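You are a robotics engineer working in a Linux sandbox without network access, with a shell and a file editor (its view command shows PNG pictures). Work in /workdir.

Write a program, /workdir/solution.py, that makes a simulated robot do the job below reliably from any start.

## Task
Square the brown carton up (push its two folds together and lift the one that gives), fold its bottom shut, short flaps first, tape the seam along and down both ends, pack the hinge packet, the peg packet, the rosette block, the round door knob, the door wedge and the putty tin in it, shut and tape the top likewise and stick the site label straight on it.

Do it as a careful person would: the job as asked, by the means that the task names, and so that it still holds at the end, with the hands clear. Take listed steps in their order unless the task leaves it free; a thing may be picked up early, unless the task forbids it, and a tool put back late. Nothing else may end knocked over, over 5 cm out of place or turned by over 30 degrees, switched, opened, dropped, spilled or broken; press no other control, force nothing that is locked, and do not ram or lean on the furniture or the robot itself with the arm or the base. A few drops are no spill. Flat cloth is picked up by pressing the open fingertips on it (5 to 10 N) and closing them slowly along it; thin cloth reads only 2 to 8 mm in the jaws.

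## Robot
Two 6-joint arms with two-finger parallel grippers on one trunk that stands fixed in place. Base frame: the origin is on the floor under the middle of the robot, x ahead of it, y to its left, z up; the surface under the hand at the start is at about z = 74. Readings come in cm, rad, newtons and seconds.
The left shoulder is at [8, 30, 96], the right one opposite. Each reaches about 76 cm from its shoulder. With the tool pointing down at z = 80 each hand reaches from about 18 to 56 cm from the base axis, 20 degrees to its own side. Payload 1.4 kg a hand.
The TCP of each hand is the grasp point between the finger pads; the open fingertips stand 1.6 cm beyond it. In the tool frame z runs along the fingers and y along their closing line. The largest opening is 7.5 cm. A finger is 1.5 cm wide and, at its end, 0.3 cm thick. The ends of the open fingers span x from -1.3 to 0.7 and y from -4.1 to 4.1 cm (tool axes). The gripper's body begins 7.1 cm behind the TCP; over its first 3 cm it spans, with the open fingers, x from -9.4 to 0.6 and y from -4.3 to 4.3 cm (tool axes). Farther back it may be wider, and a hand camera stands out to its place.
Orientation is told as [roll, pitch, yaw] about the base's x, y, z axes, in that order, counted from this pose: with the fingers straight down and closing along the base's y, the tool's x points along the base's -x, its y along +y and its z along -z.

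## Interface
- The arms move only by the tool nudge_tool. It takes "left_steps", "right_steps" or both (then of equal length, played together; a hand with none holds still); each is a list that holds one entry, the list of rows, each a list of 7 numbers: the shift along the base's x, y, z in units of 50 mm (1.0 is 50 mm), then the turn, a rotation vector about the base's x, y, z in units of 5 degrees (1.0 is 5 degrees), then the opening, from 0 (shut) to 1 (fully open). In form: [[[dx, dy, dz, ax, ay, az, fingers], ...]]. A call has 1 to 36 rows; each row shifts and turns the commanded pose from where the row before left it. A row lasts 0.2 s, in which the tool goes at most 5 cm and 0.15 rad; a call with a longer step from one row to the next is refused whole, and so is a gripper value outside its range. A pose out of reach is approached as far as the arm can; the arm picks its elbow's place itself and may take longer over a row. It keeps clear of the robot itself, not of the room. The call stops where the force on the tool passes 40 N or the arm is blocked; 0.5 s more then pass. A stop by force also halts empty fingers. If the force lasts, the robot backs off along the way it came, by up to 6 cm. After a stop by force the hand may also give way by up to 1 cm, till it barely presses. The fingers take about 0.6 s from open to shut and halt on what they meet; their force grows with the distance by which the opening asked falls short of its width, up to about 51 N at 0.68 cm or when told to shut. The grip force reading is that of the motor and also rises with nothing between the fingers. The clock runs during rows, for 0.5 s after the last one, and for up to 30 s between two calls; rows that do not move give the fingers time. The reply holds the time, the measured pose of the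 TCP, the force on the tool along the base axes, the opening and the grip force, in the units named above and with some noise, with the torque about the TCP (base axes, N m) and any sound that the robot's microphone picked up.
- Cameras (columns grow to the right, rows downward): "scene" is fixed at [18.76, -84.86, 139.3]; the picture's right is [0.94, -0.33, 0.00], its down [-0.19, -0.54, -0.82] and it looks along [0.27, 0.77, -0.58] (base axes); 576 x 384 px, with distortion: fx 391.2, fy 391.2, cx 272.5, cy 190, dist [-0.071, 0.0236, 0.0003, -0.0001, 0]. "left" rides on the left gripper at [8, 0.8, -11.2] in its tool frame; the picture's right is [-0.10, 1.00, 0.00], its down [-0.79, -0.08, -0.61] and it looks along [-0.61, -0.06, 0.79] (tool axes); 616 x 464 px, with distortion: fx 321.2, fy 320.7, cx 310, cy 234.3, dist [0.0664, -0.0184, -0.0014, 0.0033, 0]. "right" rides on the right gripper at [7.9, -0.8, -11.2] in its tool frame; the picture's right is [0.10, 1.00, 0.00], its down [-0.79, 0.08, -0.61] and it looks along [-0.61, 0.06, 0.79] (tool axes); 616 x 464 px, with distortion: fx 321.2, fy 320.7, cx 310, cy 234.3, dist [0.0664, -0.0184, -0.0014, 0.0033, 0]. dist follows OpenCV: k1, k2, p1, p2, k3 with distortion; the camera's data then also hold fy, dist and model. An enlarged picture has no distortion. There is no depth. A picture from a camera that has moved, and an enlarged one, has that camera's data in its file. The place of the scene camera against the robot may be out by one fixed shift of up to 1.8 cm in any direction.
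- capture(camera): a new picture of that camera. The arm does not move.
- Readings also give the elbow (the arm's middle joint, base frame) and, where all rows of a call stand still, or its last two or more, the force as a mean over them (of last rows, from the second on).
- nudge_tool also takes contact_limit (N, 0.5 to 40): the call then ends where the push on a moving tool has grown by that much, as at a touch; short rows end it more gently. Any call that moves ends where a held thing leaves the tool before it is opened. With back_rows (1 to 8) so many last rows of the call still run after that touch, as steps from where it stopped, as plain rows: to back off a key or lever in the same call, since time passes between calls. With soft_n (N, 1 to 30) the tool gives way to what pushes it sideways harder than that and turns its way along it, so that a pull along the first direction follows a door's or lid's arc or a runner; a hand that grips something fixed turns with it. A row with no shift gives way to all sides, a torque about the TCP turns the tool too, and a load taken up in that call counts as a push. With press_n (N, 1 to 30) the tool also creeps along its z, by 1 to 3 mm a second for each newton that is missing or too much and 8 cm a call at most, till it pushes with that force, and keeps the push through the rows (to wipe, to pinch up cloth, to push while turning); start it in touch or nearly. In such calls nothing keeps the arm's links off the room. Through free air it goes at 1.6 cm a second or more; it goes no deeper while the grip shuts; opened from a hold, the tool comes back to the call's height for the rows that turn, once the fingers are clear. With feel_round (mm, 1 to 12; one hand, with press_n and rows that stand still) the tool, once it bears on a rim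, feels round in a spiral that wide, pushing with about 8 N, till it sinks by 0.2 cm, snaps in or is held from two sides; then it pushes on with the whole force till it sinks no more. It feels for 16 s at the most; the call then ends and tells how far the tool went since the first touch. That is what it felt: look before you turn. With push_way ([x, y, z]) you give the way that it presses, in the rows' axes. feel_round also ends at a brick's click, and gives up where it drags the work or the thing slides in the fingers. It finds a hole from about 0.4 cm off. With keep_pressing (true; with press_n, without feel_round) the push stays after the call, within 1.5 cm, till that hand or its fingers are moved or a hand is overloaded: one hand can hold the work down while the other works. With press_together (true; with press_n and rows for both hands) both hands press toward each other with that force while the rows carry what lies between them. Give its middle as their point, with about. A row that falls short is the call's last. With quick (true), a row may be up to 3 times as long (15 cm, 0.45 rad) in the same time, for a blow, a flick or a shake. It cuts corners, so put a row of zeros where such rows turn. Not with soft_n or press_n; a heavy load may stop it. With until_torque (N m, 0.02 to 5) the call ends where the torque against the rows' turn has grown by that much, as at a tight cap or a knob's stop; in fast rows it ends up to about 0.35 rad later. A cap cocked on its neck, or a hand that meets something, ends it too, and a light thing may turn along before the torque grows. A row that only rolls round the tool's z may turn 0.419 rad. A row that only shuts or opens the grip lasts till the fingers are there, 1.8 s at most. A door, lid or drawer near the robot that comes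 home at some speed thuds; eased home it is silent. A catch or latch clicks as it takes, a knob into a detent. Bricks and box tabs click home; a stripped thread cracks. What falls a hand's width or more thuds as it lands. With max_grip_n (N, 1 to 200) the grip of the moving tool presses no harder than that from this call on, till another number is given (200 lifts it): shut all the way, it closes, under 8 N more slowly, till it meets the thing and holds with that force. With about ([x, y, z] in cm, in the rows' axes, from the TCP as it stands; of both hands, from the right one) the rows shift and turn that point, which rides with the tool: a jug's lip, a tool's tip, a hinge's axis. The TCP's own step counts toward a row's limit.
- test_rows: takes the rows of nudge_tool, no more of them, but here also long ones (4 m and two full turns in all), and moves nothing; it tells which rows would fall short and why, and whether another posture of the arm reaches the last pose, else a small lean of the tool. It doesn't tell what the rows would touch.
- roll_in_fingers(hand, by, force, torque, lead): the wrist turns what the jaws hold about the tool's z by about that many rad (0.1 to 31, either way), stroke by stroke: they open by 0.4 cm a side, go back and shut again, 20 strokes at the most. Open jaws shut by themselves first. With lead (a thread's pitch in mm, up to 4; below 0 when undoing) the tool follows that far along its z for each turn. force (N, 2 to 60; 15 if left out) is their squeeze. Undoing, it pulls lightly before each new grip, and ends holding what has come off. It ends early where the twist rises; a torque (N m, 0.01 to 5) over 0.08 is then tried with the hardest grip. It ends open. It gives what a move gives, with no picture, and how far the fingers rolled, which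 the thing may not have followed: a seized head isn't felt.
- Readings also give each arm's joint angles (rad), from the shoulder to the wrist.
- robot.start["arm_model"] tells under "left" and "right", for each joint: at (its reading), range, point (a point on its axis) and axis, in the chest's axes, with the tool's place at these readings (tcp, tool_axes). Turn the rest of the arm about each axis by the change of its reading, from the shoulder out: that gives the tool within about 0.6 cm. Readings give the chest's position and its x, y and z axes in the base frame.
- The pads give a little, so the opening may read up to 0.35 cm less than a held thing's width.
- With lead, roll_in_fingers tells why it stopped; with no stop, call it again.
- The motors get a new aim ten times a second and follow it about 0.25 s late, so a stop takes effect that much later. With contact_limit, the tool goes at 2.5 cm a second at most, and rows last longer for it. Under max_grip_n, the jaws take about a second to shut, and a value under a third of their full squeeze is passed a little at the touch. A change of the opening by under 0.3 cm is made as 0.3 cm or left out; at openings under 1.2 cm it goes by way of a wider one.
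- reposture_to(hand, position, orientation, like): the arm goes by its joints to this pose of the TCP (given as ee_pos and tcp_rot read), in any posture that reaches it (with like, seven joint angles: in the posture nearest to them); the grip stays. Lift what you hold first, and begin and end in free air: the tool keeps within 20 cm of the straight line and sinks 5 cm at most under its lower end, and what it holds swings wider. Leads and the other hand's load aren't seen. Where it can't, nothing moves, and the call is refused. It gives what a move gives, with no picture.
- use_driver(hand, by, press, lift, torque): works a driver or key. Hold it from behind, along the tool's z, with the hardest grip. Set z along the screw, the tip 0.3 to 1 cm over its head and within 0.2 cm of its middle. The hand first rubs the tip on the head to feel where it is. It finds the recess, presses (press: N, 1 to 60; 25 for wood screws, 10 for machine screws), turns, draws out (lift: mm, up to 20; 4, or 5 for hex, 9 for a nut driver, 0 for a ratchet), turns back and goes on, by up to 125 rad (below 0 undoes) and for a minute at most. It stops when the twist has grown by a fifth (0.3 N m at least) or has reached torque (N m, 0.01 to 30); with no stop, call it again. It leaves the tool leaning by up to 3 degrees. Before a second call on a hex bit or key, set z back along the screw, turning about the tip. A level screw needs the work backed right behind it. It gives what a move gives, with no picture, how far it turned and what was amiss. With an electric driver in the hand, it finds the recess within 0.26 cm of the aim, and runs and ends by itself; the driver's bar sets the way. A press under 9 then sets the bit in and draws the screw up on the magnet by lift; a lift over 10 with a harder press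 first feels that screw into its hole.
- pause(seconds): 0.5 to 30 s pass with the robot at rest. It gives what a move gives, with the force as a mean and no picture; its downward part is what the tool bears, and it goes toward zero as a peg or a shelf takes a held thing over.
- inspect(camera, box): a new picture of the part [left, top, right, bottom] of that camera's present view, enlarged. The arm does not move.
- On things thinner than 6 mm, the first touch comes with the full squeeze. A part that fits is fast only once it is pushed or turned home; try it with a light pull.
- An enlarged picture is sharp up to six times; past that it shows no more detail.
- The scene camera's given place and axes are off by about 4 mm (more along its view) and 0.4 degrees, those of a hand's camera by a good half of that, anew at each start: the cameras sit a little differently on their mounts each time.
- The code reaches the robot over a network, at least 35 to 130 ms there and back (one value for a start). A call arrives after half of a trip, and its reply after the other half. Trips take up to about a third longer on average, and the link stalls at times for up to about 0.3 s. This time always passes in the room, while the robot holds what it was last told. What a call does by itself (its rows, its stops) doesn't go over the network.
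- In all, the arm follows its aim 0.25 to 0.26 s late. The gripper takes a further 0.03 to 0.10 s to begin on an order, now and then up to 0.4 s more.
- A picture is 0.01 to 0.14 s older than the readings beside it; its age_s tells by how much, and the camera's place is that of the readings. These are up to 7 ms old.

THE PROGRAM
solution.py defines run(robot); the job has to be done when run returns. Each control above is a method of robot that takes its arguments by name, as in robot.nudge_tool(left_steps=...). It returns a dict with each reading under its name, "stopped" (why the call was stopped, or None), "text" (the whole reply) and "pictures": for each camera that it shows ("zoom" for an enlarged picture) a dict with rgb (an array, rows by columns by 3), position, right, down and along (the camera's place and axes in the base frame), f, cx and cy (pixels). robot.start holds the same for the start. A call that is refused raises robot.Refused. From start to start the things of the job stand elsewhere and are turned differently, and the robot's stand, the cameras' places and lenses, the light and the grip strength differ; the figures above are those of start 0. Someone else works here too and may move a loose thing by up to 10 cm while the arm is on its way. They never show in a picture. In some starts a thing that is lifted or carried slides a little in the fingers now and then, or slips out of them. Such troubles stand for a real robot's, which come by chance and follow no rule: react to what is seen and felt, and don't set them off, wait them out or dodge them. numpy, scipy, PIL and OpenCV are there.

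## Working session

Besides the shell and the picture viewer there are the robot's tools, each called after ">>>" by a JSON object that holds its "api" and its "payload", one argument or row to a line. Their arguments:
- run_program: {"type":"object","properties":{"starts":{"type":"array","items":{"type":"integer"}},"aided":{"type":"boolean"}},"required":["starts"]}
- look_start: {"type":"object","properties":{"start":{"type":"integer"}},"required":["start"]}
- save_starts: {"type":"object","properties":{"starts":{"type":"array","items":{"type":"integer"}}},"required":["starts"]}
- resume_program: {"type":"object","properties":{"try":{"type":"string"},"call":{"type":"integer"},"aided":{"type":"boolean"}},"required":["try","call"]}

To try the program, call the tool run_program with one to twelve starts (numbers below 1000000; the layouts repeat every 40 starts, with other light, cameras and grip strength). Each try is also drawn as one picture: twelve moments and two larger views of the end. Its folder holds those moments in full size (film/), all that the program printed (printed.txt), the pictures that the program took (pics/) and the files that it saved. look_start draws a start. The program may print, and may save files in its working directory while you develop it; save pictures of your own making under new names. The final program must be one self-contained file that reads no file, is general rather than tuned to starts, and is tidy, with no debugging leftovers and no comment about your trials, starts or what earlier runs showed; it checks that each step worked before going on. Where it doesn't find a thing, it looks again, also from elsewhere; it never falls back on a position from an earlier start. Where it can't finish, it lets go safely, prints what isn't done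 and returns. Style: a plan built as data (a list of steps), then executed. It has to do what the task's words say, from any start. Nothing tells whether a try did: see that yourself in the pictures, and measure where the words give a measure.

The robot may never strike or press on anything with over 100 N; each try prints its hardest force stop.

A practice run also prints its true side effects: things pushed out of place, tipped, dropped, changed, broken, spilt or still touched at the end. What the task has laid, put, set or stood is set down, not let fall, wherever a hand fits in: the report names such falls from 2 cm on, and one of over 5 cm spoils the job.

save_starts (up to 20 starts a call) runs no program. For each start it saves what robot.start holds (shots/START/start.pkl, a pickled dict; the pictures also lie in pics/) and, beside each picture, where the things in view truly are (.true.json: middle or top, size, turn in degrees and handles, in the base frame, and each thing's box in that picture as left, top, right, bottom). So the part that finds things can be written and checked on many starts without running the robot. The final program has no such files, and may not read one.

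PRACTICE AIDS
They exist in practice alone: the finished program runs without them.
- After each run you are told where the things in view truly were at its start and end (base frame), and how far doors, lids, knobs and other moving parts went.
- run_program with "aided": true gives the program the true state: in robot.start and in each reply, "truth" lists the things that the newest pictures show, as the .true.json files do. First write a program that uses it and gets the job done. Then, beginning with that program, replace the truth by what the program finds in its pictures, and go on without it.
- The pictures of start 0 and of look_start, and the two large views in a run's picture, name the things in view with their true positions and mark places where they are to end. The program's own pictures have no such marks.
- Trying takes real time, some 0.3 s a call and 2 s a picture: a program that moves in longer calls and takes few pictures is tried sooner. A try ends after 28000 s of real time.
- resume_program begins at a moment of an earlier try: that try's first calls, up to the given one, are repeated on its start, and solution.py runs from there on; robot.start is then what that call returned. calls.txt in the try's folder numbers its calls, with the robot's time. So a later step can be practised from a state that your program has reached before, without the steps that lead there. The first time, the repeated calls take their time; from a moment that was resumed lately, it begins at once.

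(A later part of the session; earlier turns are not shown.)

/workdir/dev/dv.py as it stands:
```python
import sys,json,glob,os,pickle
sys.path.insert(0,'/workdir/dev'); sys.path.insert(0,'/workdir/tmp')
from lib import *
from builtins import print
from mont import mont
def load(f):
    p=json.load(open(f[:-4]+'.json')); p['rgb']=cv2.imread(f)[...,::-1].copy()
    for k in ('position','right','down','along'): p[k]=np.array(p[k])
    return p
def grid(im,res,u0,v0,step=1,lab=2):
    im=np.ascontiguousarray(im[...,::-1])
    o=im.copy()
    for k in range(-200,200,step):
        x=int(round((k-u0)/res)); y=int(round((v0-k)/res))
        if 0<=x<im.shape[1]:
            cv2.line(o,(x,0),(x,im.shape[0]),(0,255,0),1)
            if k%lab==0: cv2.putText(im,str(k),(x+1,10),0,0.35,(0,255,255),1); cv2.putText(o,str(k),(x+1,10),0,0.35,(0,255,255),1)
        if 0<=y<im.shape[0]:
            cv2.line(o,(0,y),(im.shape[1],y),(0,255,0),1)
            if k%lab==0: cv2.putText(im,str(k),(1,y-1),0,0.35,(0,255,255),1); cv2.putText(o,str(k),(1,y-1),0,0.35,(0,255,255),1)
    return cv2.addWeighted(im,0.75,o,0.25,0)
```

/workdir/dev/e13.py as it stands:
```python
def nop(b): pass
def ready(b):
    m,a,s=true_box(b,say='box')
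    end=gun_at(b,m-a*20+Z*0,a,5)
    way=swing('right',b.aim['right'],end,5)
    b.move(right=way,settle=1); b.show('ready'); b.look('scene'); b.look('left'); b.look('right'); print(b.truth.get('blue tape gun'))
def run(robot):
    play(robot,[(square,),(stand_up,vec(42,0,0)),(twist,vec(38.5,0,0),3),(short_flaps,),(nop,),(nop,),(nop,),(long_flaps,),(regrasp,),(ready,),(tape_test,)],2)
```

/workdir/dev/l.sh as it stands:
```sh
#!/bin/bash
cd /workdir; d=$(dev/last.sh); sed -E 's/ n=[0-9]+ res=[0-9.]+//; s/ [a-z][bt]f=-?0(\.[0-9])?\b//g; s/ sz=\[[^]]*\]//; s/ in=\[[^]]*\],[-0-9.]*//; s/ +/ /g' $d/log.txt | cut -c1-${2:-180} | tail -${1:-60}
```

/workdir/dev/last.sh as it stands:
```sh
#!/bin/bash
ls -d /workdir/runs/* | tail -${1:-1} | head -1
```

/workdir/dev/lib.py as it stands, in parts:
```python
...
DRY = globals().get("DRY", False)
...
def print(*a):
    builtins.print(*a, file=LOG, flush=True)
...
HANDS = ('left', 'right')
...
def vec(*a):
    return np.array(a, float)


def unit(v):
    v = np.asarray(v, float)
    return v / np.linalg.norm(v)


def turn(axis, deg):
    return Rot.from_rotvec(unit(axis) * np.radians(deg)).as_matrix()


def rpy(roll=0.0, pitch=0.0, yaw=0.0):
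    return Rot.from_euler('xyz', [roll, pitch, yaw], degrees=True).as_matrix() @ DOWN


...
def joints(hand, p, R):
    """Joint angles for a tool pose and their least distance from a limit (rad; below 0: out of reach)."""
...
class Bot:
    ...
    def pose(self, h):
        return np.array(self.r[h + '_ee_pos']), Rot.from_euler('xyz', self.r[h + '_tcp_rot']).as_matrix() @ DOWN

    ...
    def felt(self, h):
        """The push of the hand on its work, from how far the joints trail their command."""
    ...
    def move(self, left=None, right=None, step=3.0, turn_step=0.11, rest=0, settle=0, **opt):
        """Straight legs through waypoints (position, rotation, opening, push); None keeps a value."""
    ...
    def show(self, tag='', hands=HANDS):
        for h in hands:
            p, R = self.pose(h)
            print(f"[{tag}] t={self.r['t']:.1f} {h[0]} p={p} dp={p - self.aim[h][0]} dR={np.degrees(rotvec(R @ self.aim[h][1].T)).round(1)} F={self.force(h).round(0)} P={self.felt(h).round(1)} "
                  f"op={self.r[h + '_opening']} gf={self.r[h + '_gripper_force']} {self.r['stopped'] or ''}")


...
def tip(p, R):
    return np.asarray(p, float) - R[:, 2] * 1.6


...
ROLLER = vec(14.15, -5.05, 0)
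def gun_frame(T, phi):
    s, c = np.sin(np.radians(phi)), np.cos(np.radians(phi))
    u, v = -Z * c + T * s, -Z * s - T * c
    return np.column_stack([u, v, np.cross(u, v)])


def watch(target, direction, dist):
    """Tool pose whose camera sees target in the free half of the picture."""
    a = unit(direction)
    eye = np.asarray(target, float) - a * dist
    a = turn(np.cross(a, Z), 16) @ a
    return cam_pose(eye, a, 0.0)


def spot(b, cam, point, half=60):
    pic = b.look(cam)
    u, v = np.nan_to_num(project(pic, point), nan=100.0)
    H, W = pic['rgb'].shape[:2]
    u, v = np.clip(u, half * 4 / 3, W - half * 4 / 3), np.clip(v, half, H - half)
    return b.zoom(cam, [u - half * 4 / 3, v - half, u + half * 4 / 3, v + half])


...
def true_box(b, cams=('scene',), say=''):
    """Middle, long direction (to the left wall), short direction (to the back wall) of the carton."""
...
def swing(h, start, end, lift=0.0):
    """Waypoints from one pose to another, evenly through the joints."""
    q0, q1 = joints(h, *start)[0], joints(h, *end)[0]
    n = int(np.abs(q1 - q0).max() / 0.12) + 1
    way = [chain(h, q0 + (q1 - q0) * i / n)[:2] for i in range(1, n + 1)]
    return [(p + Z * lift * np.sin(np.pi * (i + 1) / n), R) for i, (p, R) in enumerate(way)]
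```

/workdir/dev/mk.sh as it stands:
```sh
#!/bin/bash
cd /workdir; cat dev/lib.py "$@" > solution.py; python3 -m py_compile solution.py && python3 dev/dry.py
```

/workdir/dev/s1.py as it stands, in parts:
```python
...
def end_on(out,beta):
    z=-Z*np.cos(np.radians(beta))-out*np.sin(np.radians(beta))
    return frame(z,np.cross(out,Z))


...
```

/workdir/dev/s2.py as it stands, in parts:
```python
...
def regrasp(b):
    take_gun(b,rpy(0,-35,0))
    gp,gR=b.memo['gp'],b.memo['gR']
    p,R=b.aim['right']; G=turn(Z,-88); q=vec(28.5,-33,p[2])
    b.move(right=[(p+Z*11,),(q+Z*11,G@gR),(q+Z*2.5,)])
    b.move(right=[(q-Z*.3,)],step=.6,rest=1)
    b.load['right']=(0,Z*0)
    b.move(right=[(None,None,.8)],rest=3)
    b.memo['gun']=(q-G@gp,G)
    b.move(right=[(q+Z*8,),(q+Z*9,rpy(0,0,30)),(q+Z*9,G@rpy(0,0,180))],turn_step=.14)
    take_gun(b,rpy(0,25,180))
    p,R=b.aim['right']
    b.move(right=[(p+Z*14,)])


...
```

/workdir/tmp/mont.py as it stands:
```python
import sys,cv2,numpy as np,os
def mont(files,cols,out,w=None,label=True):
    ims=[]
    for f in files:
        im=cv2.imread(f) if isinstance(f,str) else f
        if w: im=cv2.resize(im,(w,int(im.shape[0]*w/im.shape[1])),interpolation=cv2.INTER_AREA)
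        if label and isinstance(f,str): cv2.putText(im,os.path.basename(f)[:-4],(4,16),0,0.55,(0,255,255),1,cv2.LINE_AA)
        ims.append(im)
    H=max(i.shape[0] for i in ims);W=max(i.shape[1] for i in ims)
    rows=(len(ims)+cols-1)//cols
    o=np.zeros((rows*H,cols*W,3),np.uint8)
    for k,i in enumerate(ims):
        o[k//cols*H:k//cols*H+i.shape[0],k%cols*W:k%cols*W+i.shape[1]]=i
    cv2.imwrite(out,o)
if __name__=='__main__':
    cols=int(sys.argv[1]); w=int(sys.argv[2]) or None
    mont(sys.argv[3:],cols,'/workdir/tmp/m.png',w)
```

View /workdir/tmp/m.png

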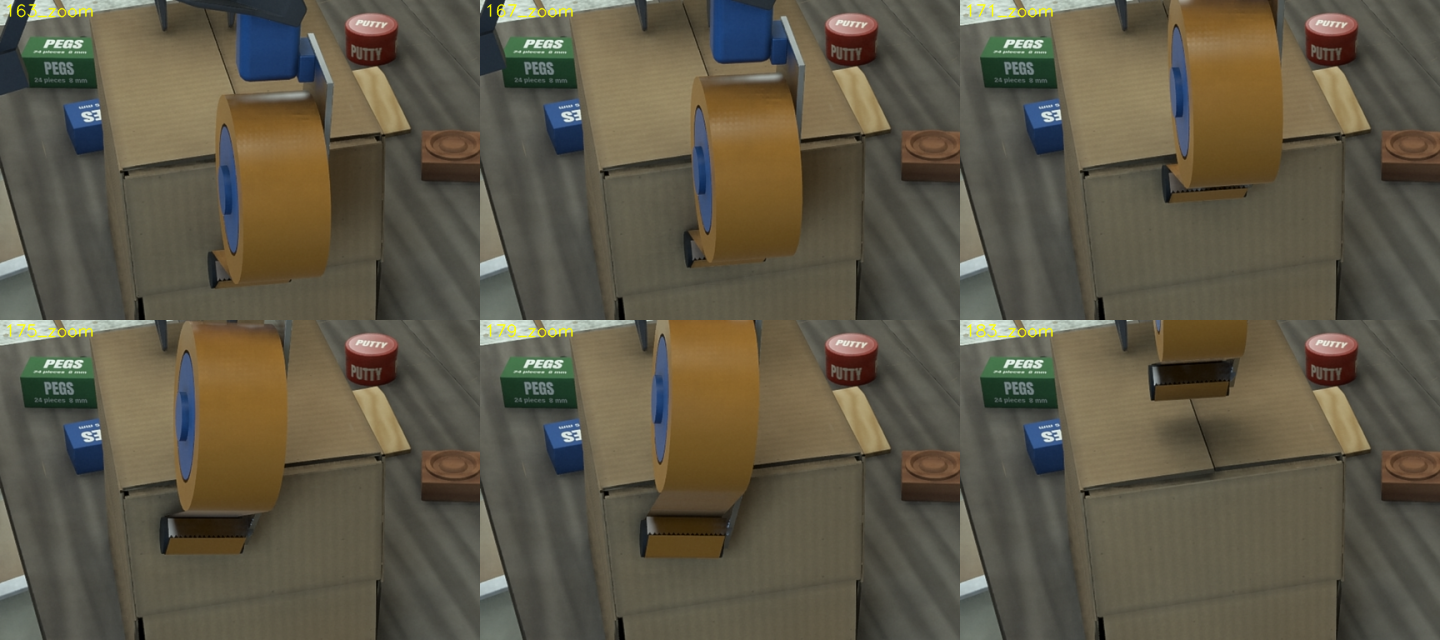

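```bash
cd /workdir; cat > dev/t1.py <<'E'
def true_roller(b):
    p,R=b.pose('right'); G=R@b.memo['gR'].T
    if DRY or 'blue tape gun' not in b.seen: return p+R@b.point['right'],G
    g=b.seen['blue tape gun']; c=vec(*g['centre']); d=vec(*g['handles'][0])-c
    e=G@vec(-9.3,-1.74,0); G=Rot.from_rotvec(np.cross(unit(e),unit(d))).as_matrix()@G
    return c+G@ROLLER,G


def tape_test(b):
    m,a,s=true_box(b,say='box')
    top=m+5.4*Z; rr=1.2; off=np.zeros(3); C=np.eye(3)
    def st(tag,pt=None,zoom=True):
        if zoom: spot(b,'scene',top-a*9-Z*2 if pt is None else pt,45)
        m2=true_box(b)[0]
        p,R=b.pose('right'); ro=p+R@b.point['right']; d=ro-top; t,G=true_roller(b); e=t-top
        print(tag,'read',vec(d@a,d@s,d[2]).round(1),'true',vec(e@a,e@s,e[2]).round(1),'w',G[:,2].round(2),'phi %.0f'%np.degrees(np.arctan2(G[:,0]@a,-G[2,0])),'P',b.felt('right').round(1),'m',(m2-m).round(1),[t for n,t in b.truth.items() if 'tape' in n and 'gun' not in n])
        return t,G
    def at(y,z,phi,f=0*Z):
        G=C@gun_frame(a,phi)
        return top+a*y+Z*z+off+G@(b.memo['gp']-ROLLER),G@b.memo['gR'],None,f
    b.move(right=[at(-16,-5,8)],step=1.5,settle=1); t,G=st('near',zoom=False)
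    C=gun_frame(a,8)@G.T; b.move(right=[at(-16,-5,8)],step=1.5,settle=1); t,G=st('near',zoom=False)
    off=top-16*a-5*Z-t; print(off); b.move(right=[at(-15,-5,8)],step=1.5,settle=1); st('near')
    b.move(right=[at(-13.4,-5,8),at(-13.4,-5,8,4*a)],step=.5,rest=3); st('touch',zoom=False)
    b.move(right=[at(-13.4,-5,8,8*a)],step=.5,rest=3); st('touch8')
    b.move(right=[at(-13.4,-2.5,8,8*a),at(-13.4,-.5,8,6*a)],step=.6); st('up')
    b.move(right=[at(-13.4,1,8,2*a),at(-12.2,1.6,5,2*a),at(-11,1.4,0,2*a),at(-9,rr,0,-4*Z+2*a)],step=.6); st('edge')
    b.move(right=[at(-8,rr,0,-12*Z+2*a),at(-3,rr,0,-12*Z+2*a)],step=1); st('top')
    b.move(right=[at(-3,rr,0),at(-3,rr+3,5)],step=1); st('lift')
E
dev/mk.sh dev/s1.py dev/s2.py dev/s3.py dev/t1.py dev/e13.py
```

```text
short_flaps: margin 0.06 right [ 39.5 -18.4 103.5] [ 0.05  0.27  1.4   1.47  0.7  -1.57] body gap 28.4
long_flaps: margin 0.07 right [ 34.3 -13.5  96.2] [ 0.01  0.53  1.81  1.33  0.11 -1.01] body gap 19.6
dry ok, t=165
```

>>> {"api": "resume_program", "payload": {
  "try": "050_start0",
  "call": 126,
  "aided": true
}}

```text
start 0: the program crashed; ended at 253 s after 15 calls; force stops 0; side effects: site carton back bottom is still touched; site carton front bottom is still touched; site tape gun is still touched; site tape gun does not stay where it was left; picture: runs/052_start0/film.png
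truly, at the start (base frame, cm): brown carton middle [43.5, 4.0, 74.2], turned -90.0 degrees; hinge packet middle [35.1, 28.1, 75.4], turned -179.0 degrees; brown carton inside top [39.0, 4.0, 82.8], turned -90.0 degrees; peg packet middle [32.9, 41.0, 75.7], turned -21.0 degrees; rosette block middle [62.6, 12.4, 75.2], turned -23.0 degrees; round door knob middle [46.6, 30.4, 75.9], turned 103.0 degrees; door wedge middle [59.4, 23.2, 75.5], turned -88.0 degrees; putty tin middle [63.4, 35.5, 75.7], turned -34.0 degrees; site label middle [42.0, -50.0, 81.5], turned -90.0 degrees; brown carton back bottom flap middle [34.1, -13.0, 75.2], turned to 0.0 degrees (shut 90.0, open 0.0); brown carton front bottom flap middle [34.1, 4.0, 74.2], turned to 0.0 degrees (shut 90.0, open 0.0); brown carton left bottom flap middle [34.5, 7.5, 74.9], turned to 0.0 degrees (shut 90.0, open 0.0); brown carton right bottom flap middle [34.5, -16.5, 74.5], turned to -0.0 degrees (shut 90.0, open 0.0); brown carton back wall middle [43.5, -13.0, 75.2], turned to 178.0 degrees (shut 90.0, open 0.0); brown carton left wall middle [43.5, 7.5, 74.9], turned to 2.0 degrees (shut 90.0, open 0.0); brown carton right wall middle [43.5, -16.5, 74.5], turned to 2.0 degrees (shut 90.0, open 0.0)
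truly, at the end (base frame, cm): brown carton middle [31.0, 2.6, 87.6], turned -96.0 degrees; hinge packet middle [35.1, 28.1, 75.4], turned -179.0 degrees; brown carton inside top [39.7, 1.7, 92.1], turned -96.0 degrees; peg packet middle [32.9, 41.0, 75.7], turned -21.0 degrees; rosette block middle [62.7, 12.4, 75.2], turned -22.0 degrees; door wedge middle [59.4, 23.2, 75.5], turned -88.0 degrees; putty tin middle [63.4, 35.5, 75.7], turned -34.0 degrees; site label middle [42.0, -50.0, 81.5], turned -90.0 degrees; brown carton left bottom flap middle [40.7, 9.7, 92.2], turned to 91.1 degrees (shut 90.0, open 0.0); brown carton front bottom flap middle [35.3, 2.1, 92.9], turned to 87.7 degrees (shut 90.0, open 0.0); brown carton left wall middle [41.0, 14.0, 87.6], turned to 91.8 degrees (shut 90.0, open 0.0); brown carton back bottom flap middle [44.1, 1.7, 92.7], turned to 90.3 degrees (shut 90.0, open 0.0); blue tape gun middle [37.1, -18.3, 100.7], turned 108.0 degrees; brown carton back wall middle [48.4, 1.3, 87.6], turned to 88.2 degrees (shut 90.0, open 0.0); brown carton right bottom flap middle [38.7, -5.9, 92.3], turned to 90.3 degrees (shut 90.0, open 0.0); brown carton left top flap middle [41.0, 14.0, 78.6], turned to -0.0 degrees (shut 90.0, open 0.0)
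truly, parts that move: brown carton back bottom flap turns from 90 (shut) to 0 (open) degrees: 0 at the start, 0 to 90.3 on the way, 90.3 at the end; brown carton front bottom flap turns from 90 (shut) to 0 (open) degrees: 0 at the start, 0 to 88.4 on the way, 87.7 at the end; brown carton left bottom flap turns from 90 (shut) to 0 (open) degrees: 0 at the start, 0 to 91.1 on the way, 91.1 at the end; brown carton right bottom flap turns from 90 (shut) to 0 (open) degrees: -0 at the start, -0 to 90.6 on the way, 90.3 at the end; brown carton back wall turns from 90 (shut) to 0 (open) degrees: 178 at the start, 88.2 to 178 on the way, 88.2 at the end; brown carton left wall turns from 90 (shut) to 0 (open) degrees: 2 at the start, 2 to 91.8 on the way, 91.8 at the end; brown carton right wall turns from 90 (shut) to 0 (open) degrees: 2 at the start, 2 to 2 on the way, 2 at the end; brown carton front top flap turns from 90 (shut) to 0 (open) degrees: -2.7 at the start, -2.8 to -2.7 on the way, -2.8 at the end
Traceback (most recent call last):
  File "solution.py", line 655, in run
    play(robot,[(square,),(stand_up,vec(42,0,0)),(twist,vec(38.5,0,0),3),(short_flaps,),(nop,),(nop,),(nop,),(long_flaps,),(regrasp,),(ready,),(tape_test,)],2)
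    ~~~~^^^^^^^^^^^^^^^^^^^^^^^^^^^^^^^^^^^^^^^^^^^^^^^^^^^^^^^^^^^^^^^^^^^^^^^^^^^^^^^^^^^^^^^^^^^^^^^^^^^^^^^^^^^^^^^^^^^^^^^^^^^^^^^^^^^^^^^^^^^^^^^^^^^^^^^
  File "solution.py", line 434, in play
    step(b, *args)
    ~~~~^^^^^^^^^^
  File "solution.py", line 643, in tape_test
    b.move(right=[at(-13.4,-5,8,8*a)],step=.5,rest=3); st('touch8')
    ~~~~~~^^^^^^^^^^^^^^^^^^^^^^^^^^^^^^^^^^^^^^^^^^^
  File "solution.py", line 205, in move
    assert ok or opt.get('contact_limit'), self.r['stopped']
           ^^^^^^^^^^^^^^^^^^^^^^^^^^^^^^
AssertionError: stopped in row 5 (right hand): the arm was blocked; the commanded pose is now the measured one
```

```bash
cd /workdir; dev/l.sh 70 250; d=$(dev/last.sh); python3 tmp/mont.py 3 480 $(ls $d/pics/*zoom*.png | tail -6)
```

```text
resumed /workdir/runs/050_start0/state.pkl 241.9 0.06
<box> m=[39.72 1.94 87.54] a=84/0.00 s=-5/-0.01 th=92 bbf=90 fbf=88 ftf=-3 lbf=91 rbf=91
near read [-15.9 0.2 -4.2] true [-17. -1.7 -5.6] w [-0.99 0.13 0.05] phi 7 P [-0.3 0.2 -0.6] m [0. 0. 0.] []
near read [-15.8 -0.2 -5.5] true [-16.9 -1.9 -6.8] w [-1. 0.09 0.02] phi 7 P [-1.3 -0.3 1.3] m [ 0. -0. 0.] []
[1.52 0.69 1.8 ]
near read [-14.4 1.2 -3.1] true [-15.6 -0.5 -4.7] w [-0.99 0.1 0. ] phi 7 P [-0.5 0. -0.4] m [ 0. 0. -0.] []
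touch read [-11.7 0.8 -3.5] true [-13.5 -0.8 -5.1] w [-1. 0.09 0.03] phi 7 P [-0.9 2.6 1.5] m [ 0.1 0. -0. ] []
 !! heard: rip | stopped in row 5 (right hand): the arm was blocked; the commanded pose is now the measured one || stopped: stopped in row 5 (right hand): the arm was blocked; the commanded pose is now the measured one
```

View /workdir/tmp/m.png

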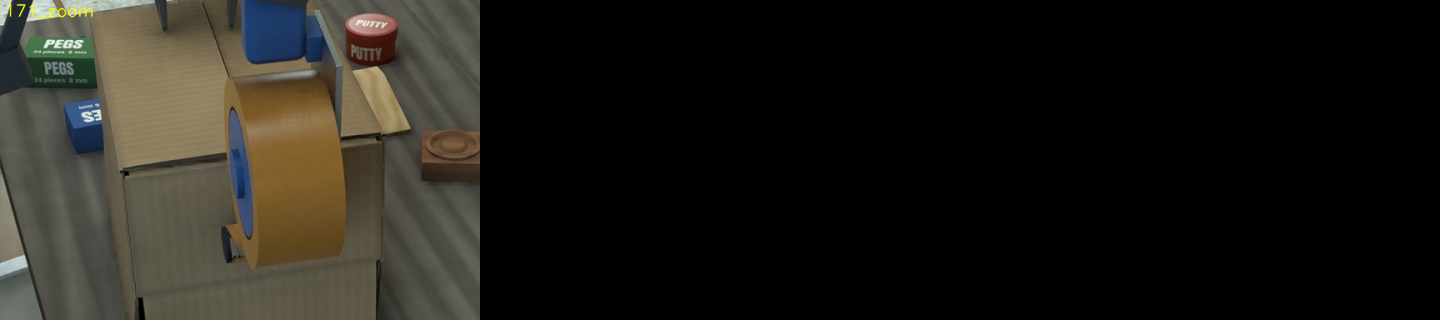

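```bash
cd /workdir; python3 - <<'E'
from PIL import Image
import glob
f=sorted(glob.glob('/workdir/runs/052_start0/film/*'))[-1]; print(f)
im=Image.open(f); print(im.size); w,h=im.size
im.crop((int(w*.25),int(h*.1),int(w*.6),int(h*.65))).resize((900,940),Image.LANCZOS).save('/workdir/tmp/m.png')
E
```

```text
/workdir/runs/052_start0/film/11_253s.png
(640, 400)
```

View /workdir/tmp/m.png

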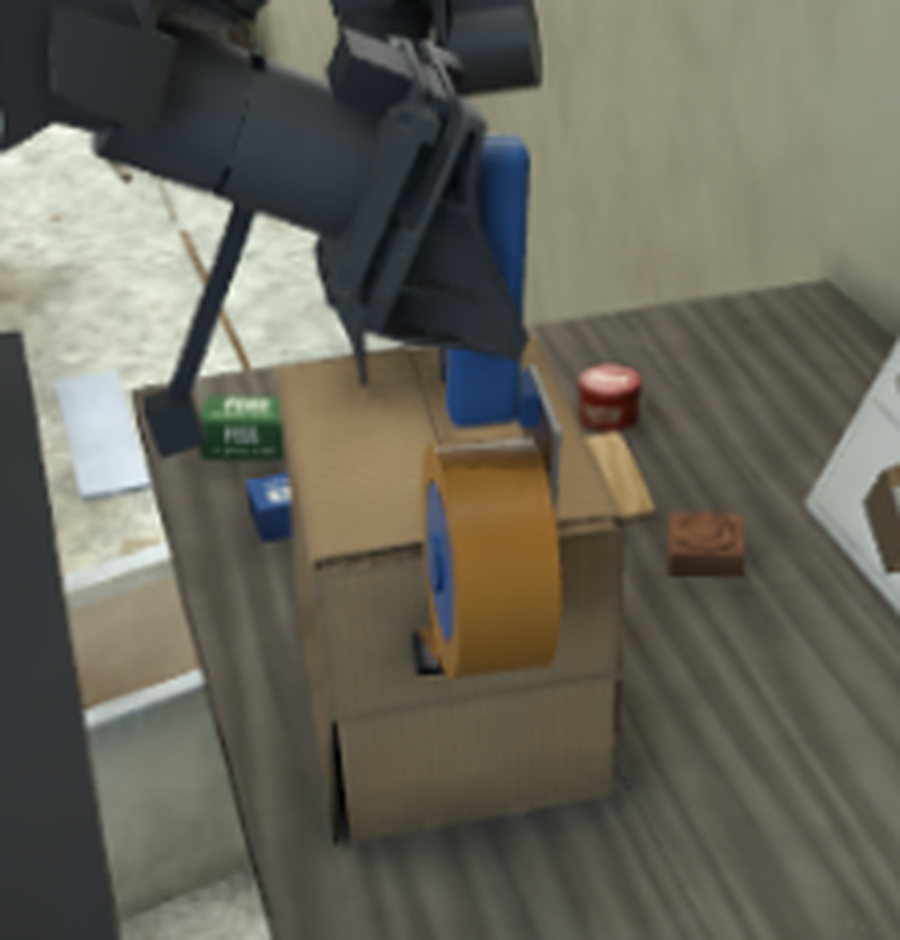

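```bash
cd /workdir; python3 - <<'E'
s=open('dev/t1.py').read()
s=s.replace("b.move(right=[at(-13.4,-5,8,8*a)],step=.5,rest=3); st('touch8')","b.move(right=[at(-13.4,-5,8,5.5*a)],step=.5,rest=3); st('touch5',zoom=False)")
s=s.replace("at(-13.4,-2.5,8,8*a),at(-13.4,-.5,8,6*a)],step=.6); st('up')","at(-13.4,-2.5,8,5.5*a)],step=.6); st('up',zoom=False); b.move(right=[at(-13.4,-.5,8,5.5*a)],step=.6); st('up')")
s=s.replace("-12*Z","-8*Z").replace("settle=1); st('near')","settle=1); st('near',zoom=False)")
open('dev/t1.py','w').write(s)
E
dev/mk.sh dev/s1.py dev/s2.py dev/s3.py dev/t1.py dev/e13.py
```

```text
short_flaps: margin 0.06 right [ 39.5 -18.4 103.5] [ 0.05  0.27  1.4   1.47  0.7  -1.57] body gap 28.4
long_flaps: margin 0.07 right [ 34.3 -13.5  96.2] [ 0.01  0.53  1.81  1.33  0.11 -1.01] body gap 19.6
dry ok, t=165
```

>>> {"api": "resume_program", "payload": {
  "try": "050_start0",
  "call": 126,
  "aided": true
}}

```text
start 0: the program ran to its end; ended at 265 s after 32 calls; force stops 0; side effects: site carton back bottom is still touched; site carton front bottom is still touched; site tape gun is still touched; picture: runs/053_start0/film.png
truly, at the start (base frame, cm): brown carton middle [43.5, 4.0, 74.2], turned -90.0 degrees; hinge packet middle [35.1, 28.1, 75.4], turned -179.0 degrees; brown carton inside top [39.0, 4.0, 82.8], turned -90.0 degrees; peg packet middle [32.9, 41.0, 75.7], turned -21.0 degrees; rosette block middle [62.6, 12.4, 75.2], turned -23.0 degrees; round door knob middle [46.6, 30.4, 75.9], turned 103.0 degrees; door wedge middle [59.4, 23.2, 75.5], turned -88.0 degrees; putty tin middle [63.4, 35.5, 75.7], turned -34.0 degrees; site label middle [42.0, -50.0, 81.5], turned -90.0 degrees; brown carton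 back bottom flap middle [34.1, -13.0, 75.2], turned to 0.0 degrees (shut 90.0, open 0.0); brown carton front bottom flap middle [34.1, 4.0, 74.2], turned to 0.0 degrees (shut 90.0, open 0.0); brown carton left bottom flap middle [34.5, 7.5, 74.9], turned to 0.0 degrees (shut 90.0, open 0.0); brown carton right bottom flap middle [34.5, -16.5, 74.5], turned to -0.0 degrees (shut 90.0, open 0.0); brown carton back wall middle [43.5, -13.0, 75.2], turned to 178.0 degrees (shut 90.0, open 0.0); brown carton left wall middle [43.5, 7.5, 74.9], turned to 2.0 degrees (shut 90.0, open 0.0); brown carton right wall middle [43.5, -16.5, 74.5], turned to 2.0 degrees (shut 90.0, open 0.0)
truly, at the end (base frame, cm): brown carton middle [31.2, 2.6, 87.6], turned -96.0 degrees; hinge packet middle [35.1, 28.1, 75.4], turned -179.0 degrees; brown carton inside top [39.8, 1.7, 92.1], turned -96.0 degrees; peg packet middle [32.9, 41.0, 75.7], turned -21.0 degrees; rosette block middle [62.7, 12.4, 75.2], turned -22.0 degrees; door wedge middle [59.4, 23.2, 75.5], turned -88.0 degrees; putty tin middle [63.4, 35.5, 75.7], turned -34.0 degrees; site label middle [42.0, -50.0, 81.5], turned -90.0 degrees; brown carton left bottom flap middle [40.8, 9.7, 92.2], turned to 91.1 degrees (shut 90.0, open 0.0); brown carton front bottom flap middle [35.5, 2.1, 92.8], turned to 88.6 degrees (shut 90.0, open 0.0); brown carton left wall middle [41.2, 14.0, 87.6], turned to 91.8 degrees (shut 90.0, open 0.0); brown carton back bottom flap middle [44.2, 1.7, 92.7], turned to 90.3 degrees (shut 90.0, open 0.0); blue tape gun middle [39.0, -8.0, 111.3], turned 76.0 degrees; brown carton back wall middle [48.5, 1.3, 87.6], turned to 88.2 degrees (shut 90.0, open 0.0); brown carton right bottom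 flap middle [38.9, -5.9, 92.3], turned to 90.6 degrees (shut 90.0, open 0.0); brown carton left top flap middle [41.1, 14.0, 78.6], turned to -0.0 degrees (shut 90.0, open 0.0)
truly, parts that move: brown carton back bottom flap turns from 90 (shut) to 0 (open) degrees: 0 at the start, 0 to 90.3 on the way, 90.3 at the end; brown carton front bottom flap turns from 90 (shut) to 0 (open) degrees: 0 at the start, 0 to 88.6 on the way, 88.6 at the end; brown carton left bottom flap turns from 90 (shut) to 0 (open) degrees: 0 at the start, 0 to 91.1 on the way, 91.1 at the end; brown carton right bottom flap turns from 90 (shut) to 0 (open) degrees: -0 at the start, -0 to 90.6 on the way, 90.6 at the end; brown carton back wall turns from 90 (shut) to 0 (open) degrees: 178 at the start, 88.2 to 178 on the way, 88.2 at the end; brown carton left wall turns from 90 (shut) to 0 (open) degrees: 2 at the start, 2 to 91.8 on the way, 91.8 at the end; brown carton right wall turns from 90 (shut) to 0 (open) degrees: 2 at the start, 2 to 2 on the way, 2 at the end; brown carton front top flap turns from 90 (shut) to 0 (open) degrees: -2.7 at the start, -2.8 to -2.7 on the way, -2.8 at the end
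```

```bash
cd /workdir; dev/l.sh 70 350; d=$(dev/last.sh); python3 tmp/mont.py 2 640 $(ls $d/pics/*zoom*.png | tail -4)
```

```text
resumed /workdir/runs/050_start0/state.pkl 241.9 0.06
<box> m=[39.72 1.94 87.54] a=84/0.00 s=-5/-0.01 th=92 bbf=90 fbf=88 ftf=-3 lbf=91 rbf=91
near read [-15.9 0.2 -4.2] true [-17. -1.7 -5.6] w [-0.99 0.13 0.05] phi 7 P [-0.3 0.2 -0.6] m [0. 0. 0.] []
near read [-15.8 -0.2 -5.5] true [-16.9 -1.9 -6.8] w [-1. 0.09 0.02] phi 7 P [-1.3 -0.3 1.3] m [ 0. -0. 0.] []
[1.52 0.69 1.8 ]
near read [-14.4 1.2 -3.1] true [-15.4 -0.4 -4.6] w [-0.99 0.1 0. ] phi 7 P [-0.5 0. -0.4] m [ 0. -0. 0.] []
 !! heard: rip || stopped: None
touch read [-11.7 0.8 -3.5] true [-13.5 -0.9 -5.1] w [-1. 0.09 0.03] phi 7 P [-1. 2.5 1.7] m [ 0. -0. 0.] []
touch5 read [-11.5 0.8 -3.4] true [-13.7 -0.9 -5.2] w [-1. 0.08 0.03] phi 7 P [-0.8 3.9 1.6] m [ 0. -0. -0.] []
 !! heard: rip || stopped: None
up read [-11.5 0.9 -1.1] true [-13.6 -0.8 -2.9] w [-1. 0.09 0.03] phi 7 P [-1.4 3.6 2.5] m [ 0. -0. -0.] []
 !! heard: rip || stopped: None
up read [-11.4 0.9 0.9] true [-13.5 -0.7 -0.9] w [-1. 0.08 0.02] phi 7 P [-1.4 3.7 2.3] m [ 0.1 0. -0. ] []
 !! heard: rip || stopped: None
edge read [-5.7 0.7 2.7] true [-7.7 -0.4 1.3] w [-1. 0.07 0.01] phi 0 P [-0.8 -0.1 -2.1] m [ 0.1 0. -0. ] []
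 !! heard: rip, rip || stopped: None
top read [-0.9 0.7 2.5] true [-3.2 -0.2 1.3] w [-1. 0.08 0.02] phi -2 P [-0.5 0.8 -6.4] m [ 0.1 0. -0. ] []
lift read [-2.6 1.8 6. ] true [-4.4 0.4 4.4] w [-0.99 0.12 -0.01] phi 2 P [-1.2 -0.2 0.5] m [ 0.1 0. -0. ] []
== 10 tape_test done at t=264.5
```

View /workdir/tmp/m.png

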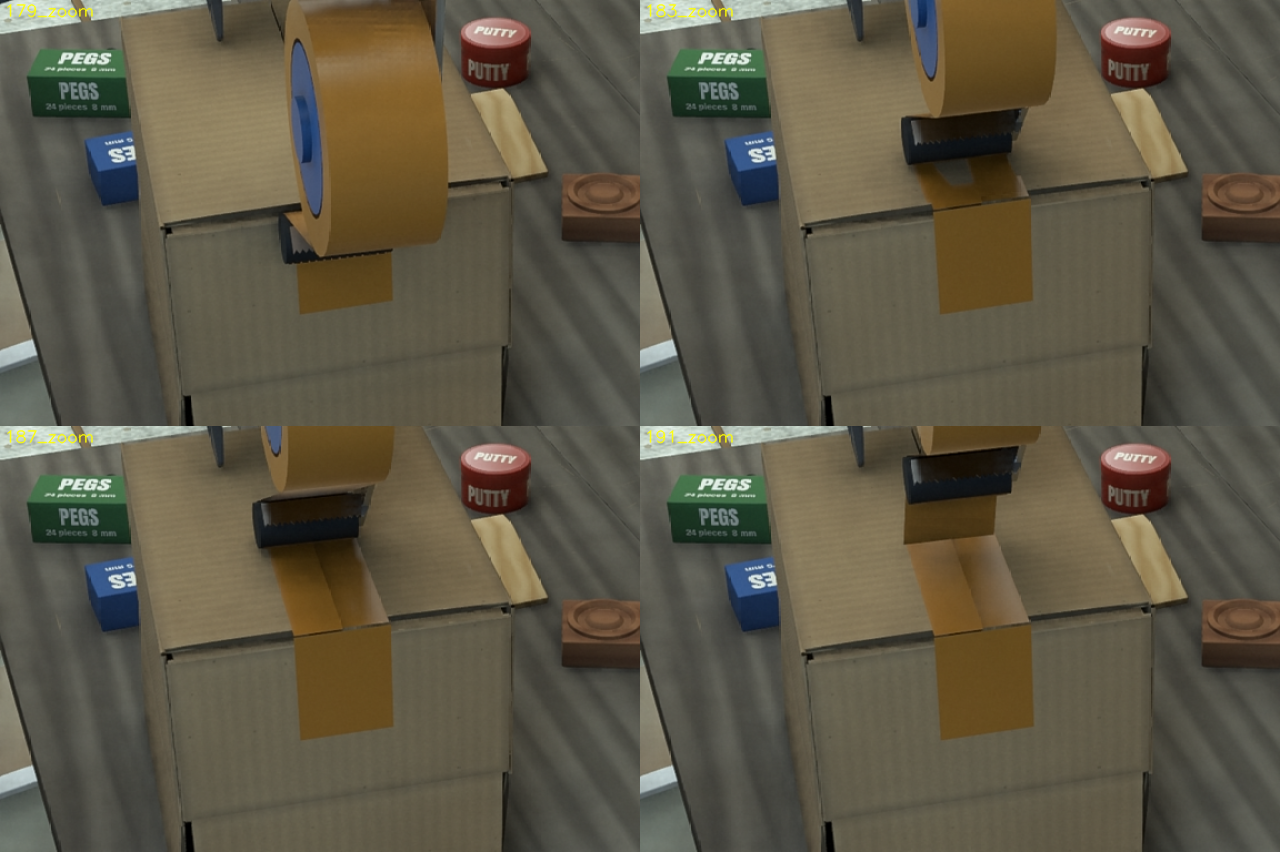

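```bash
cd /workdir; python3 - <<'E'
s=open('dev/t1.py').read()
s=s[:s.index("    b.move(right=[at(-13.4,-5,8),")]+"""    b.move(right=[at(-13.4,-5,8),at(-13.4,-5,8,5.5*a)],step=.5,rest=2); st('touch',zoom=False)
    b.move(right=[at(-13.4,-.5,8,5.5*a),at(-13.4,1,8,2*a),at(-12.2,1.6,5,1*a),at(-11.5,1.3,0,-2*Z),at(-11,rr,0,-8*Z),at(-3,rr,0,-8*Z+a)],step=.8); st('top',zoom=False)
    p,R=b.aim['left']
    b.move(left=[(p,None,None,0*Z),(p+3*Z,)],step=1); st('free',top); true_box(b,say='free')
    b.move(left=[(p+5*Z+10*a,)]+swing('left',(p+5*Z+10*a,R),(vec(14,62,100),rpy(0,0,60)),3))
    b.move(right=[at(4,rr,-20,-8*Z+a),at(10.5,rr,-45,-6*Z+a)],step=1); st('end',top+5*a); true_box(b,say='end')
    b.move(right=[at(12.2,rr,-52,-3*Z),at(13.4,.6,-57,-1*Z),at(13.4,-1,-57,-1*a)],step=.6); st('round',top+5*a); true_box(b,say='round')
    b.move(right=[at(13.2,-6.5,-57,-1*a)],step=.6); st('down',top+5*a); true_box(b,say='down')
    for phi in (-45,-35,-25):
        b.move(right=[at(13.3+max(0,phi+39)*.045,-6.5,phi,-1*a)],step=.6); st('cut',zoom=False)
    b.move(right=[at(17,-6.5,-30),at(18,3,-30)],step=1); st('off',top+5*a); true_box(b,say='off')
    b.move(right=[at(10,8,-10),at(-15,8,0)])
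    b.move(left=swing('left',b.aim['left'],watch(top+12*a-3*Z,-a-.5*Z+.3*X,26))); spot(b,'left',top+12*a-3*Z,130); spot(b,'scene',top,60)
"""
open('dev/t1.py','w').write(s)
E
dev/mk.sh dev/s1.py dev/s2.py dev/s3.py dev/t1.py dev/e13.py
```

```text
short_flaps: margin 0.06 right [ 39.5 -18.4 103.5] [ 0.05  0.27  1.4   1.47  0.7  -1.57] body gap 28.4
long_flaps: margin 0.07 right [ 34.3 -13.5  96.2] [ 0.01  0.53  1.81  1.33  0.11 -1.01] body gap 19.6
tape_test: margin -5.69 right [ 40.8  29.7 108.2] [1.26 1.27 0.24 2.29 2.87 1.23] body gap 13.9
dry ok, t=204
```

```bash
cd /workdir; cat > tmp/sc.py <<'E'
import sys; sys.path.insert(0,'/workdir/dev')
from dv import *
gp=vec(-7.2,-1.7,.2)
def at(top,a,y,z,phi,gR):
    G=gun_frame(a,phi); return top+a*y+Z*(z+1.5)+G@(gp-ROLLER),G@gR
start=[(-16,-5,8),(-13.4,1,8),(-11,1.2,0),(-3,1.2,0)]
wall=[(4,1.2,-20),(10.5,1.2,-45),(13.4,.6,-55),(13.4,-6.5,-55),(14,-6.5,-30),(17,-5,-35)]
air=[(10.5,1.2,10),(19,1.5,10),(19,2,55)]
for zt in (93,84.6):
 for pitch in (25,0,-20):
  gR=rpy(0,pitch,180)
  print('z',zt,'pitch',pitch)
  for x in (34,38.5,43):
   row=[]
   for y in (2,-4,-10):
    for yaw in (-6,6,18):
     a=turn(Z,yaw)@Y; top=vec(x,y,zt)
     f=lambda P:'%2d'%max(-9,round(10*min(joints('right',*at(top,a,*w,gR))[1] for w in P)))
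     row.append(f(start)+f(wall)+f(air))
    row.append('|')
   print(x,'  '.join(row))
E
python3 tmp/sc.py
```

```text
z 93 pitch 25
34  4-9-6   7-9 2   9-9 7  |   5-9 3   8-9 6   9-9 6  |   6-9 5   8-9 5   9-9 5  |
38.5  5-9-7   8-9 1   9-9 7  |   7-9 2   8-9 6   9-9 7  |   8-9 6   9-9 6   9-7 6  |
43  6-9-9   8-9-2   9-9 5  |   8-9-1   9-9 6  10-9 8  |   8-9 7   9-9 7  10-5 7  |
z 93 pitch 0
34  2-9 1   4-9 3   5 1 5  |   3-7 2   4 2 3   5 3 4  |   4 1 2   4 2 3   5 3 2  |
38.5  4-9 2   5-9 4   6 0 6  |   4-9 3   5 1 5   6 4 4  |   4 2 3   5 3 4   6 4 3  |
43  5-9 3   6-9 5   8-1 7  |   5-9 4   6-2 6   7 5 6  |   5-2 4   6 4 5   8 5 5  |
z 93 pitch -20
34 -2-7-9   1 2-6   2 2-1  |   0 0-9   1 1-5   2 1 0  |   1 0-9   1 0-3   2 0 1  |
38.5  0-9-9   2 1-2   3 3 1  |   1 2-8   2 2-2   3 2 1  |   1 1-5   2 1 0   2 1 2  |
43  1-9-5   3-1 0   2 4 2  |   2-1-4   3 3 0   2 3 2  |   2 2-2   3 2 1   2 2 2  |
z 84.6 pitch 25
34  5-9 5   6-9 5   7-9 4  |   5-9 3   5-9 3   7-9 3  |   5-9 2   6-9 2   7-3 2  |
38.5  6-9 3   6-9 6   8-9 6  |   5-9 4   6-9 4   8-9 4  |   5-9 3   6-9 3   8 0 4  |
43  7-9 1   8-9 7   9-9 7  |   6-9 6   7-9 5   9-9 6  |   6-9 4   8-9 5  10 2 5  |
z 84.6 pitch 0
34  1-9 1   1-5 3   2 3 2  |   1-3 2   1 2 2   2 3 2  |   1 1 1   1 2 1   3 3 0  |
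38.5  2-9 2   2-7 3   4 4 3  |   1-5 3   2 3 2   4 4 2  |   1 2 2   2 3 2   4 4 1  |
43  3-9 3   4-9 3   5 3 3  |   2-8 3   3 3 3   5 5 3  |   2 3 2   3 4 2   5 5 2  |
z 84.6 pitch -20
34 -9-6-9  -5-1-9  -4 0-5  |  -9-3-9  -4-1-9  -4-2-6  |  -3-3-9  -5-3-9  -5-3-7  |
38.5 -7-8-9  -4 1-5  -3 1-3  |  -6-1-9  -4 0-6  -3-1-4  |  -4-1-9  -4-1-6  -4-2-5  |
43 -5-9-7  -3 1-3  -2 2-2  |  -4 0-7  -3 1-4  -2 0-3  |  -4 0-6  -3 0-4  -3-1-3  |
```

```bash
cd /workdir; cp dev/s3.py dev/s3_old.py; cat > dev/s3.py <<'E'
def long_flaps(b):
    m,a,s=true_box(b,say='start')
    s=np.cross(a,Z); top=m+5.2*Z
    sg={'left':1,'right':-1}; BETA={'left':72,'right':60}
    def at(h,psi,rot,op,y,f=0,beta=None,r=6.0,grip=None,along=0,box=None):
        top_,a_=box or (top,a)
        side=-np.cross(a_,Z)*sg[h]; c,sn=np.cos(np.radians(psi)),np.sin(np.radians(psi)); nrm=side*c+Z*sn
        Q=turn(np.cross(side,Z),rot); R=Q@end_on(a_*sg[h],beta or BETA[h])
        p=top_+side*8.6+r*(Z*c-side*sn)+nrm*.18+a_*sg[h]*y-Q@side*op/2
        return tip(p,R),R,op/7.5 if grip is None else grip,-nrm*f-a_*sg[h]*along
    def both(f,**o): b.move(**{h:f(h) for h in HANDS},**o)
    for h in HANDS: b.point[h]=vec(0,0,.5)
    Y0=8.5
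    both(lambda h:[(top+a*sg[h]*14+Z*12.2,end_on(a*sg[h],55),.8),at(h,0,0,0,10,r=11,grip=.8,beta=60),at(h,0,0,0,Y0,grip=.8)]); b.show('pre'); true_box(b,say='pre')
    both(lambda h:[(None,None,0)],rest=3); b.show('pinch'); true_box(b,say='pinch')
    assert DRY or min(b.r[h+'_opening'] for h in HANDS)>.1
    t0,y0=top,np.degrees(np.arctan2(a[1],a[0]))-90
    goal=vec(38.5,-4,top[2])
    def box(f): return t0+(goal-t0)*f,turn(Z,y0+(12-y0)*f)@Y
    both(lambda h:[at(h,v,v,0,Y0,4*(v>0),along=-3*np.cos(np.radians(v))*(v>0),box=box(f)) for v,f in ((0,.4),(12,.4),(24,.5),(36,.7),(48,.9),(58,1),(64,1))],step=1.5); b.show('64'); true_box(b,say='A')
    top,a=box(1); m=top-5.2*Z; s=np.cross(a,Z); b.memo['box']=(m,a,s)
    b.move(left=[at('left',v,v,0,Y0,f) for v,f in ((52,2),(40,1),(30,0))],right=[at('right',62,62,0,Y0,2)],step=1.5); b.show('back'); true_box(b,say='back')
    b.move(left=[(None,None,.45),at('left',28,28,0,10,r=10.5,grip=.45)],step=2.5); b.show('out'); true_box(b,say='out')
    L=lambda psi,rot,op,f,r=6.3: at('left',psi,rot,op,8.5,f,40,r)
    b.move(left=[L(12,-5,7.5,0,r=9.8),L(14,-10,7.5,0,r=6.5)]); b.show('hook'); true_box(b,say='hook')
    b.move(left=[L(28,-10,7.5,1),L(40,-10,7.5,3),L(52,-8,7.5,5),L(62,0,6.3,6),(*L(64,0,6.2,0)[:3],-12*Z)],right=[(None,)]*4+[(None,None,None,0*Z)],step=1.5); b.show('62'); true_box(b,say='62')
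    b.move(right=[(None,None,.18),at('right',62,62,0,13,r=7,grip=.18),at('right',50,35,0,14,beta=50,r=9,grip=.18)],step=2); b.show('rout'); m2,a2,s2=true_box(b,say='rout')
    b.move(left=[(*L(v,0,2*(8.6-6.3*np.sin(np.radians(v))),0)[:3],-f*Z) for v,f in ((72,14),(81,15),(90,19))],step=1); b.show('hold'); m2,a2,s2=true_box(b,say='hold')
    b.move(right=swing('right',b.aim['right'],(vec(30,-33,98),rpy()),3))
    assert DRY or a2@a>.97 and np.linalg.norm(m2-m)<2.5
E
sed -i "s/take_gun(b,rpy(0,25,180))/take_gun(b,rpy(0,0,180))/" dev/s2.py
python3 - <<'E'
s=open('/workdir/dev/t1.py').read()
s=s.replace("    b.move(right=[at(4,rr,-20","    b.memo.update(off=off,C=C,top=top,a=a)\n    return\n    b.move(right=[at(4,rr,-20") if 0 else s
open('/workdir/dev/t1.py','w').write(s)
E
dev/mk.sh dev/s1.py dev/s2.py dev/s3.py dev/t1.py dev/e13.py
```

```text
short_flaps: margin 0.06 right [ 39.5 -18.4 103.5] [ 0.05  0.27  1.4   1.47  0.7  -1.57] body gap 28.4
long_flaps: margin 0.05 right [ 43.2 -17.7  96.6] [-0.06  0.07  2.34  0.04  0.31 -2.  ] body gap 21.9
tape_test: margin 0.06 left [ 16.   61.3 100.3] [-1.24  0.38  1.27  1.47  1.55 -0.27] body gap 15.4
dry ok, t=197
```

```bash
cd /workdir; cat > dev/t1.py <<'E'
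def true_roller(b):
    p,R=b.pose('right'); G=R@b.memo['gR'].T
    if DRY or 'blue tape gun' not in b.seen: return p+R@b.point['right'],G
    g=b.seen['blue tape gun']; c=vec(*g['centre']); d=vec(*g['handles'][0])-c
    e=G@vec(-9.3,-1.74,0); G=Rot.from_rotvec(np.cross(unit(e),unit(d))).as_matrix()@G
    return c+G@ROLLER,G


def taping(b):
    top,a=b.memo['seam']; s=np.cross(a,Z)
    def st(tag,pt=None):
        if pt is not None: spot(b,'scene',pt,50)
        m2,a2,_=true_box(b)
        p,R=b.pose('right'); ro=p+R@b.point['right']; d=ro-top; t,G=true_roller(b); e=t-top
        print(tag,'read',vec(d@a,d@s,d[2]).round(1),'true',vec(e@a,e@s,e[2]).round(1),'phi %.0f'%np.degrees(np.arctan2(G[:,0]@a,-G[2,0])),'P',b.felt('right').round(1),'m',(m2+5.4*Z-top).round(1),(a2-a).round(2),[round(t['now']) for n,t in b.truth.items() if n.endswith(('k bottom flap','front bottom flap'))])
        return t,G
    def at(y,z,phi,f=0*Z):
        G=b.memo['C']@gun_frame(a,phi)
        return top+a*y+Z*z+b.memo['off']+G@(b.memo['gp']-ROLLER),G@b.memo['gR'],None,f
    return top,a,st,at


def tape_a(b):
    m,a,s=true_box(b,say='box')
    b.memo.update(seam=(m+5.4*Z,a),off=np.zeros(3),C=np.eye(3)); rr=1.2
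    top,a,st,at=taping(b)
    b.move(right=[at(-16,-5,8)],step=1.5,settle=1); t,G=st('near')
    b.memo['C']=gun_frame(a,8)@G.T; b.move(right=[at(-16,-5,8)],step=1.5,settle=1); t,G=st('near')
    b.memo['off']=top-16*a-5*Z-t; print(b.memo['off']); b.move(right=[at(-15,-5,8)],step=1.5,settle=1); st('near')
    b.move(right=[at(-13.4,-5,8),at(-13.4,-5,8,5.5*a)],step=.5,rest=2); st('touch')
    b.move(right=[at(-13.4,-.5,8,5.5*a),at(-13.4,1,8,2*a),at(-12.2,1.6,5,1*a),at(-11.5,1.3,0,-2*Z),at(-11,rr,0,-8*Z),at(-3,rr,0,-8*Z+a)],step=.8); st('top')
    p,R=b.aim['left']
    b.move(left=[(p,None,None,0*Z),(p+3*Z,)],step=1); st('free',top)
    b.move(left=[(p+5*Z+10*a,)]+swing('left',(p+5*Z+10*a,R),(vec(14,62,98),rpy(0,0,60)),3))


def tape_b(b):
    top,a,st,at=taping(b); rr=1.2
    b.move(right=[at(4,rr,-20,-8*Z+a),at(10.5,rr,-45,-6*Z+a)],step=1); st('end',top+5*a)
    b.move(right=[at(12.2,rr,-52,-3*Z),at(13.4,.6,-57,-1*Z),at(13.4,-1,-57,-1*a)],step=.6); st('round')
    b.move(right=[at(13.2,-6.5,-57,-1*a)],step=.6); st('down',top+5*a)
    for phi in (-45,-35,-25):
        b.move(right=[at(13.3+max(0,phi+39)*.045,-6.5,phi,-1*a)],step=.6); st('cut')
    b.move(right=[at(17,-6.5,-30),at(17,3,-30)],step=1); st('off',top+5*a)
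    b.move(right=[at(10,8,-10),at(-15,8,0)])
    b.move(left=swing('left',b.aim['left'],watch(top+12*a-3*Z,-a-.5*Z+.3*X,26))); spot(b,'left',top+12*a-3*Z,130); spot(b,'scene',top,60)
E
sed -i 's/(tape_test,)/(tape_a,),(tape_b,)/' dev/e13.py; dev/mk.sh dev/s1.py dev/s2.py dev/s3.py dev/t1.py dev/e13.py
```

```text
short_flaps: margin 0.06 right [ 39.5 -18.4 103.5] [ 0.05  0.27  1.4   1.47  0.7  -1.57] body gap 28.4
long_flaps: margin 0.05 right [ 43.2 -17.7  96.6] [-0.06  0.07  2.34  0.04  0.31 -2.  ] body gap 21.9
dry ok, t=197
```

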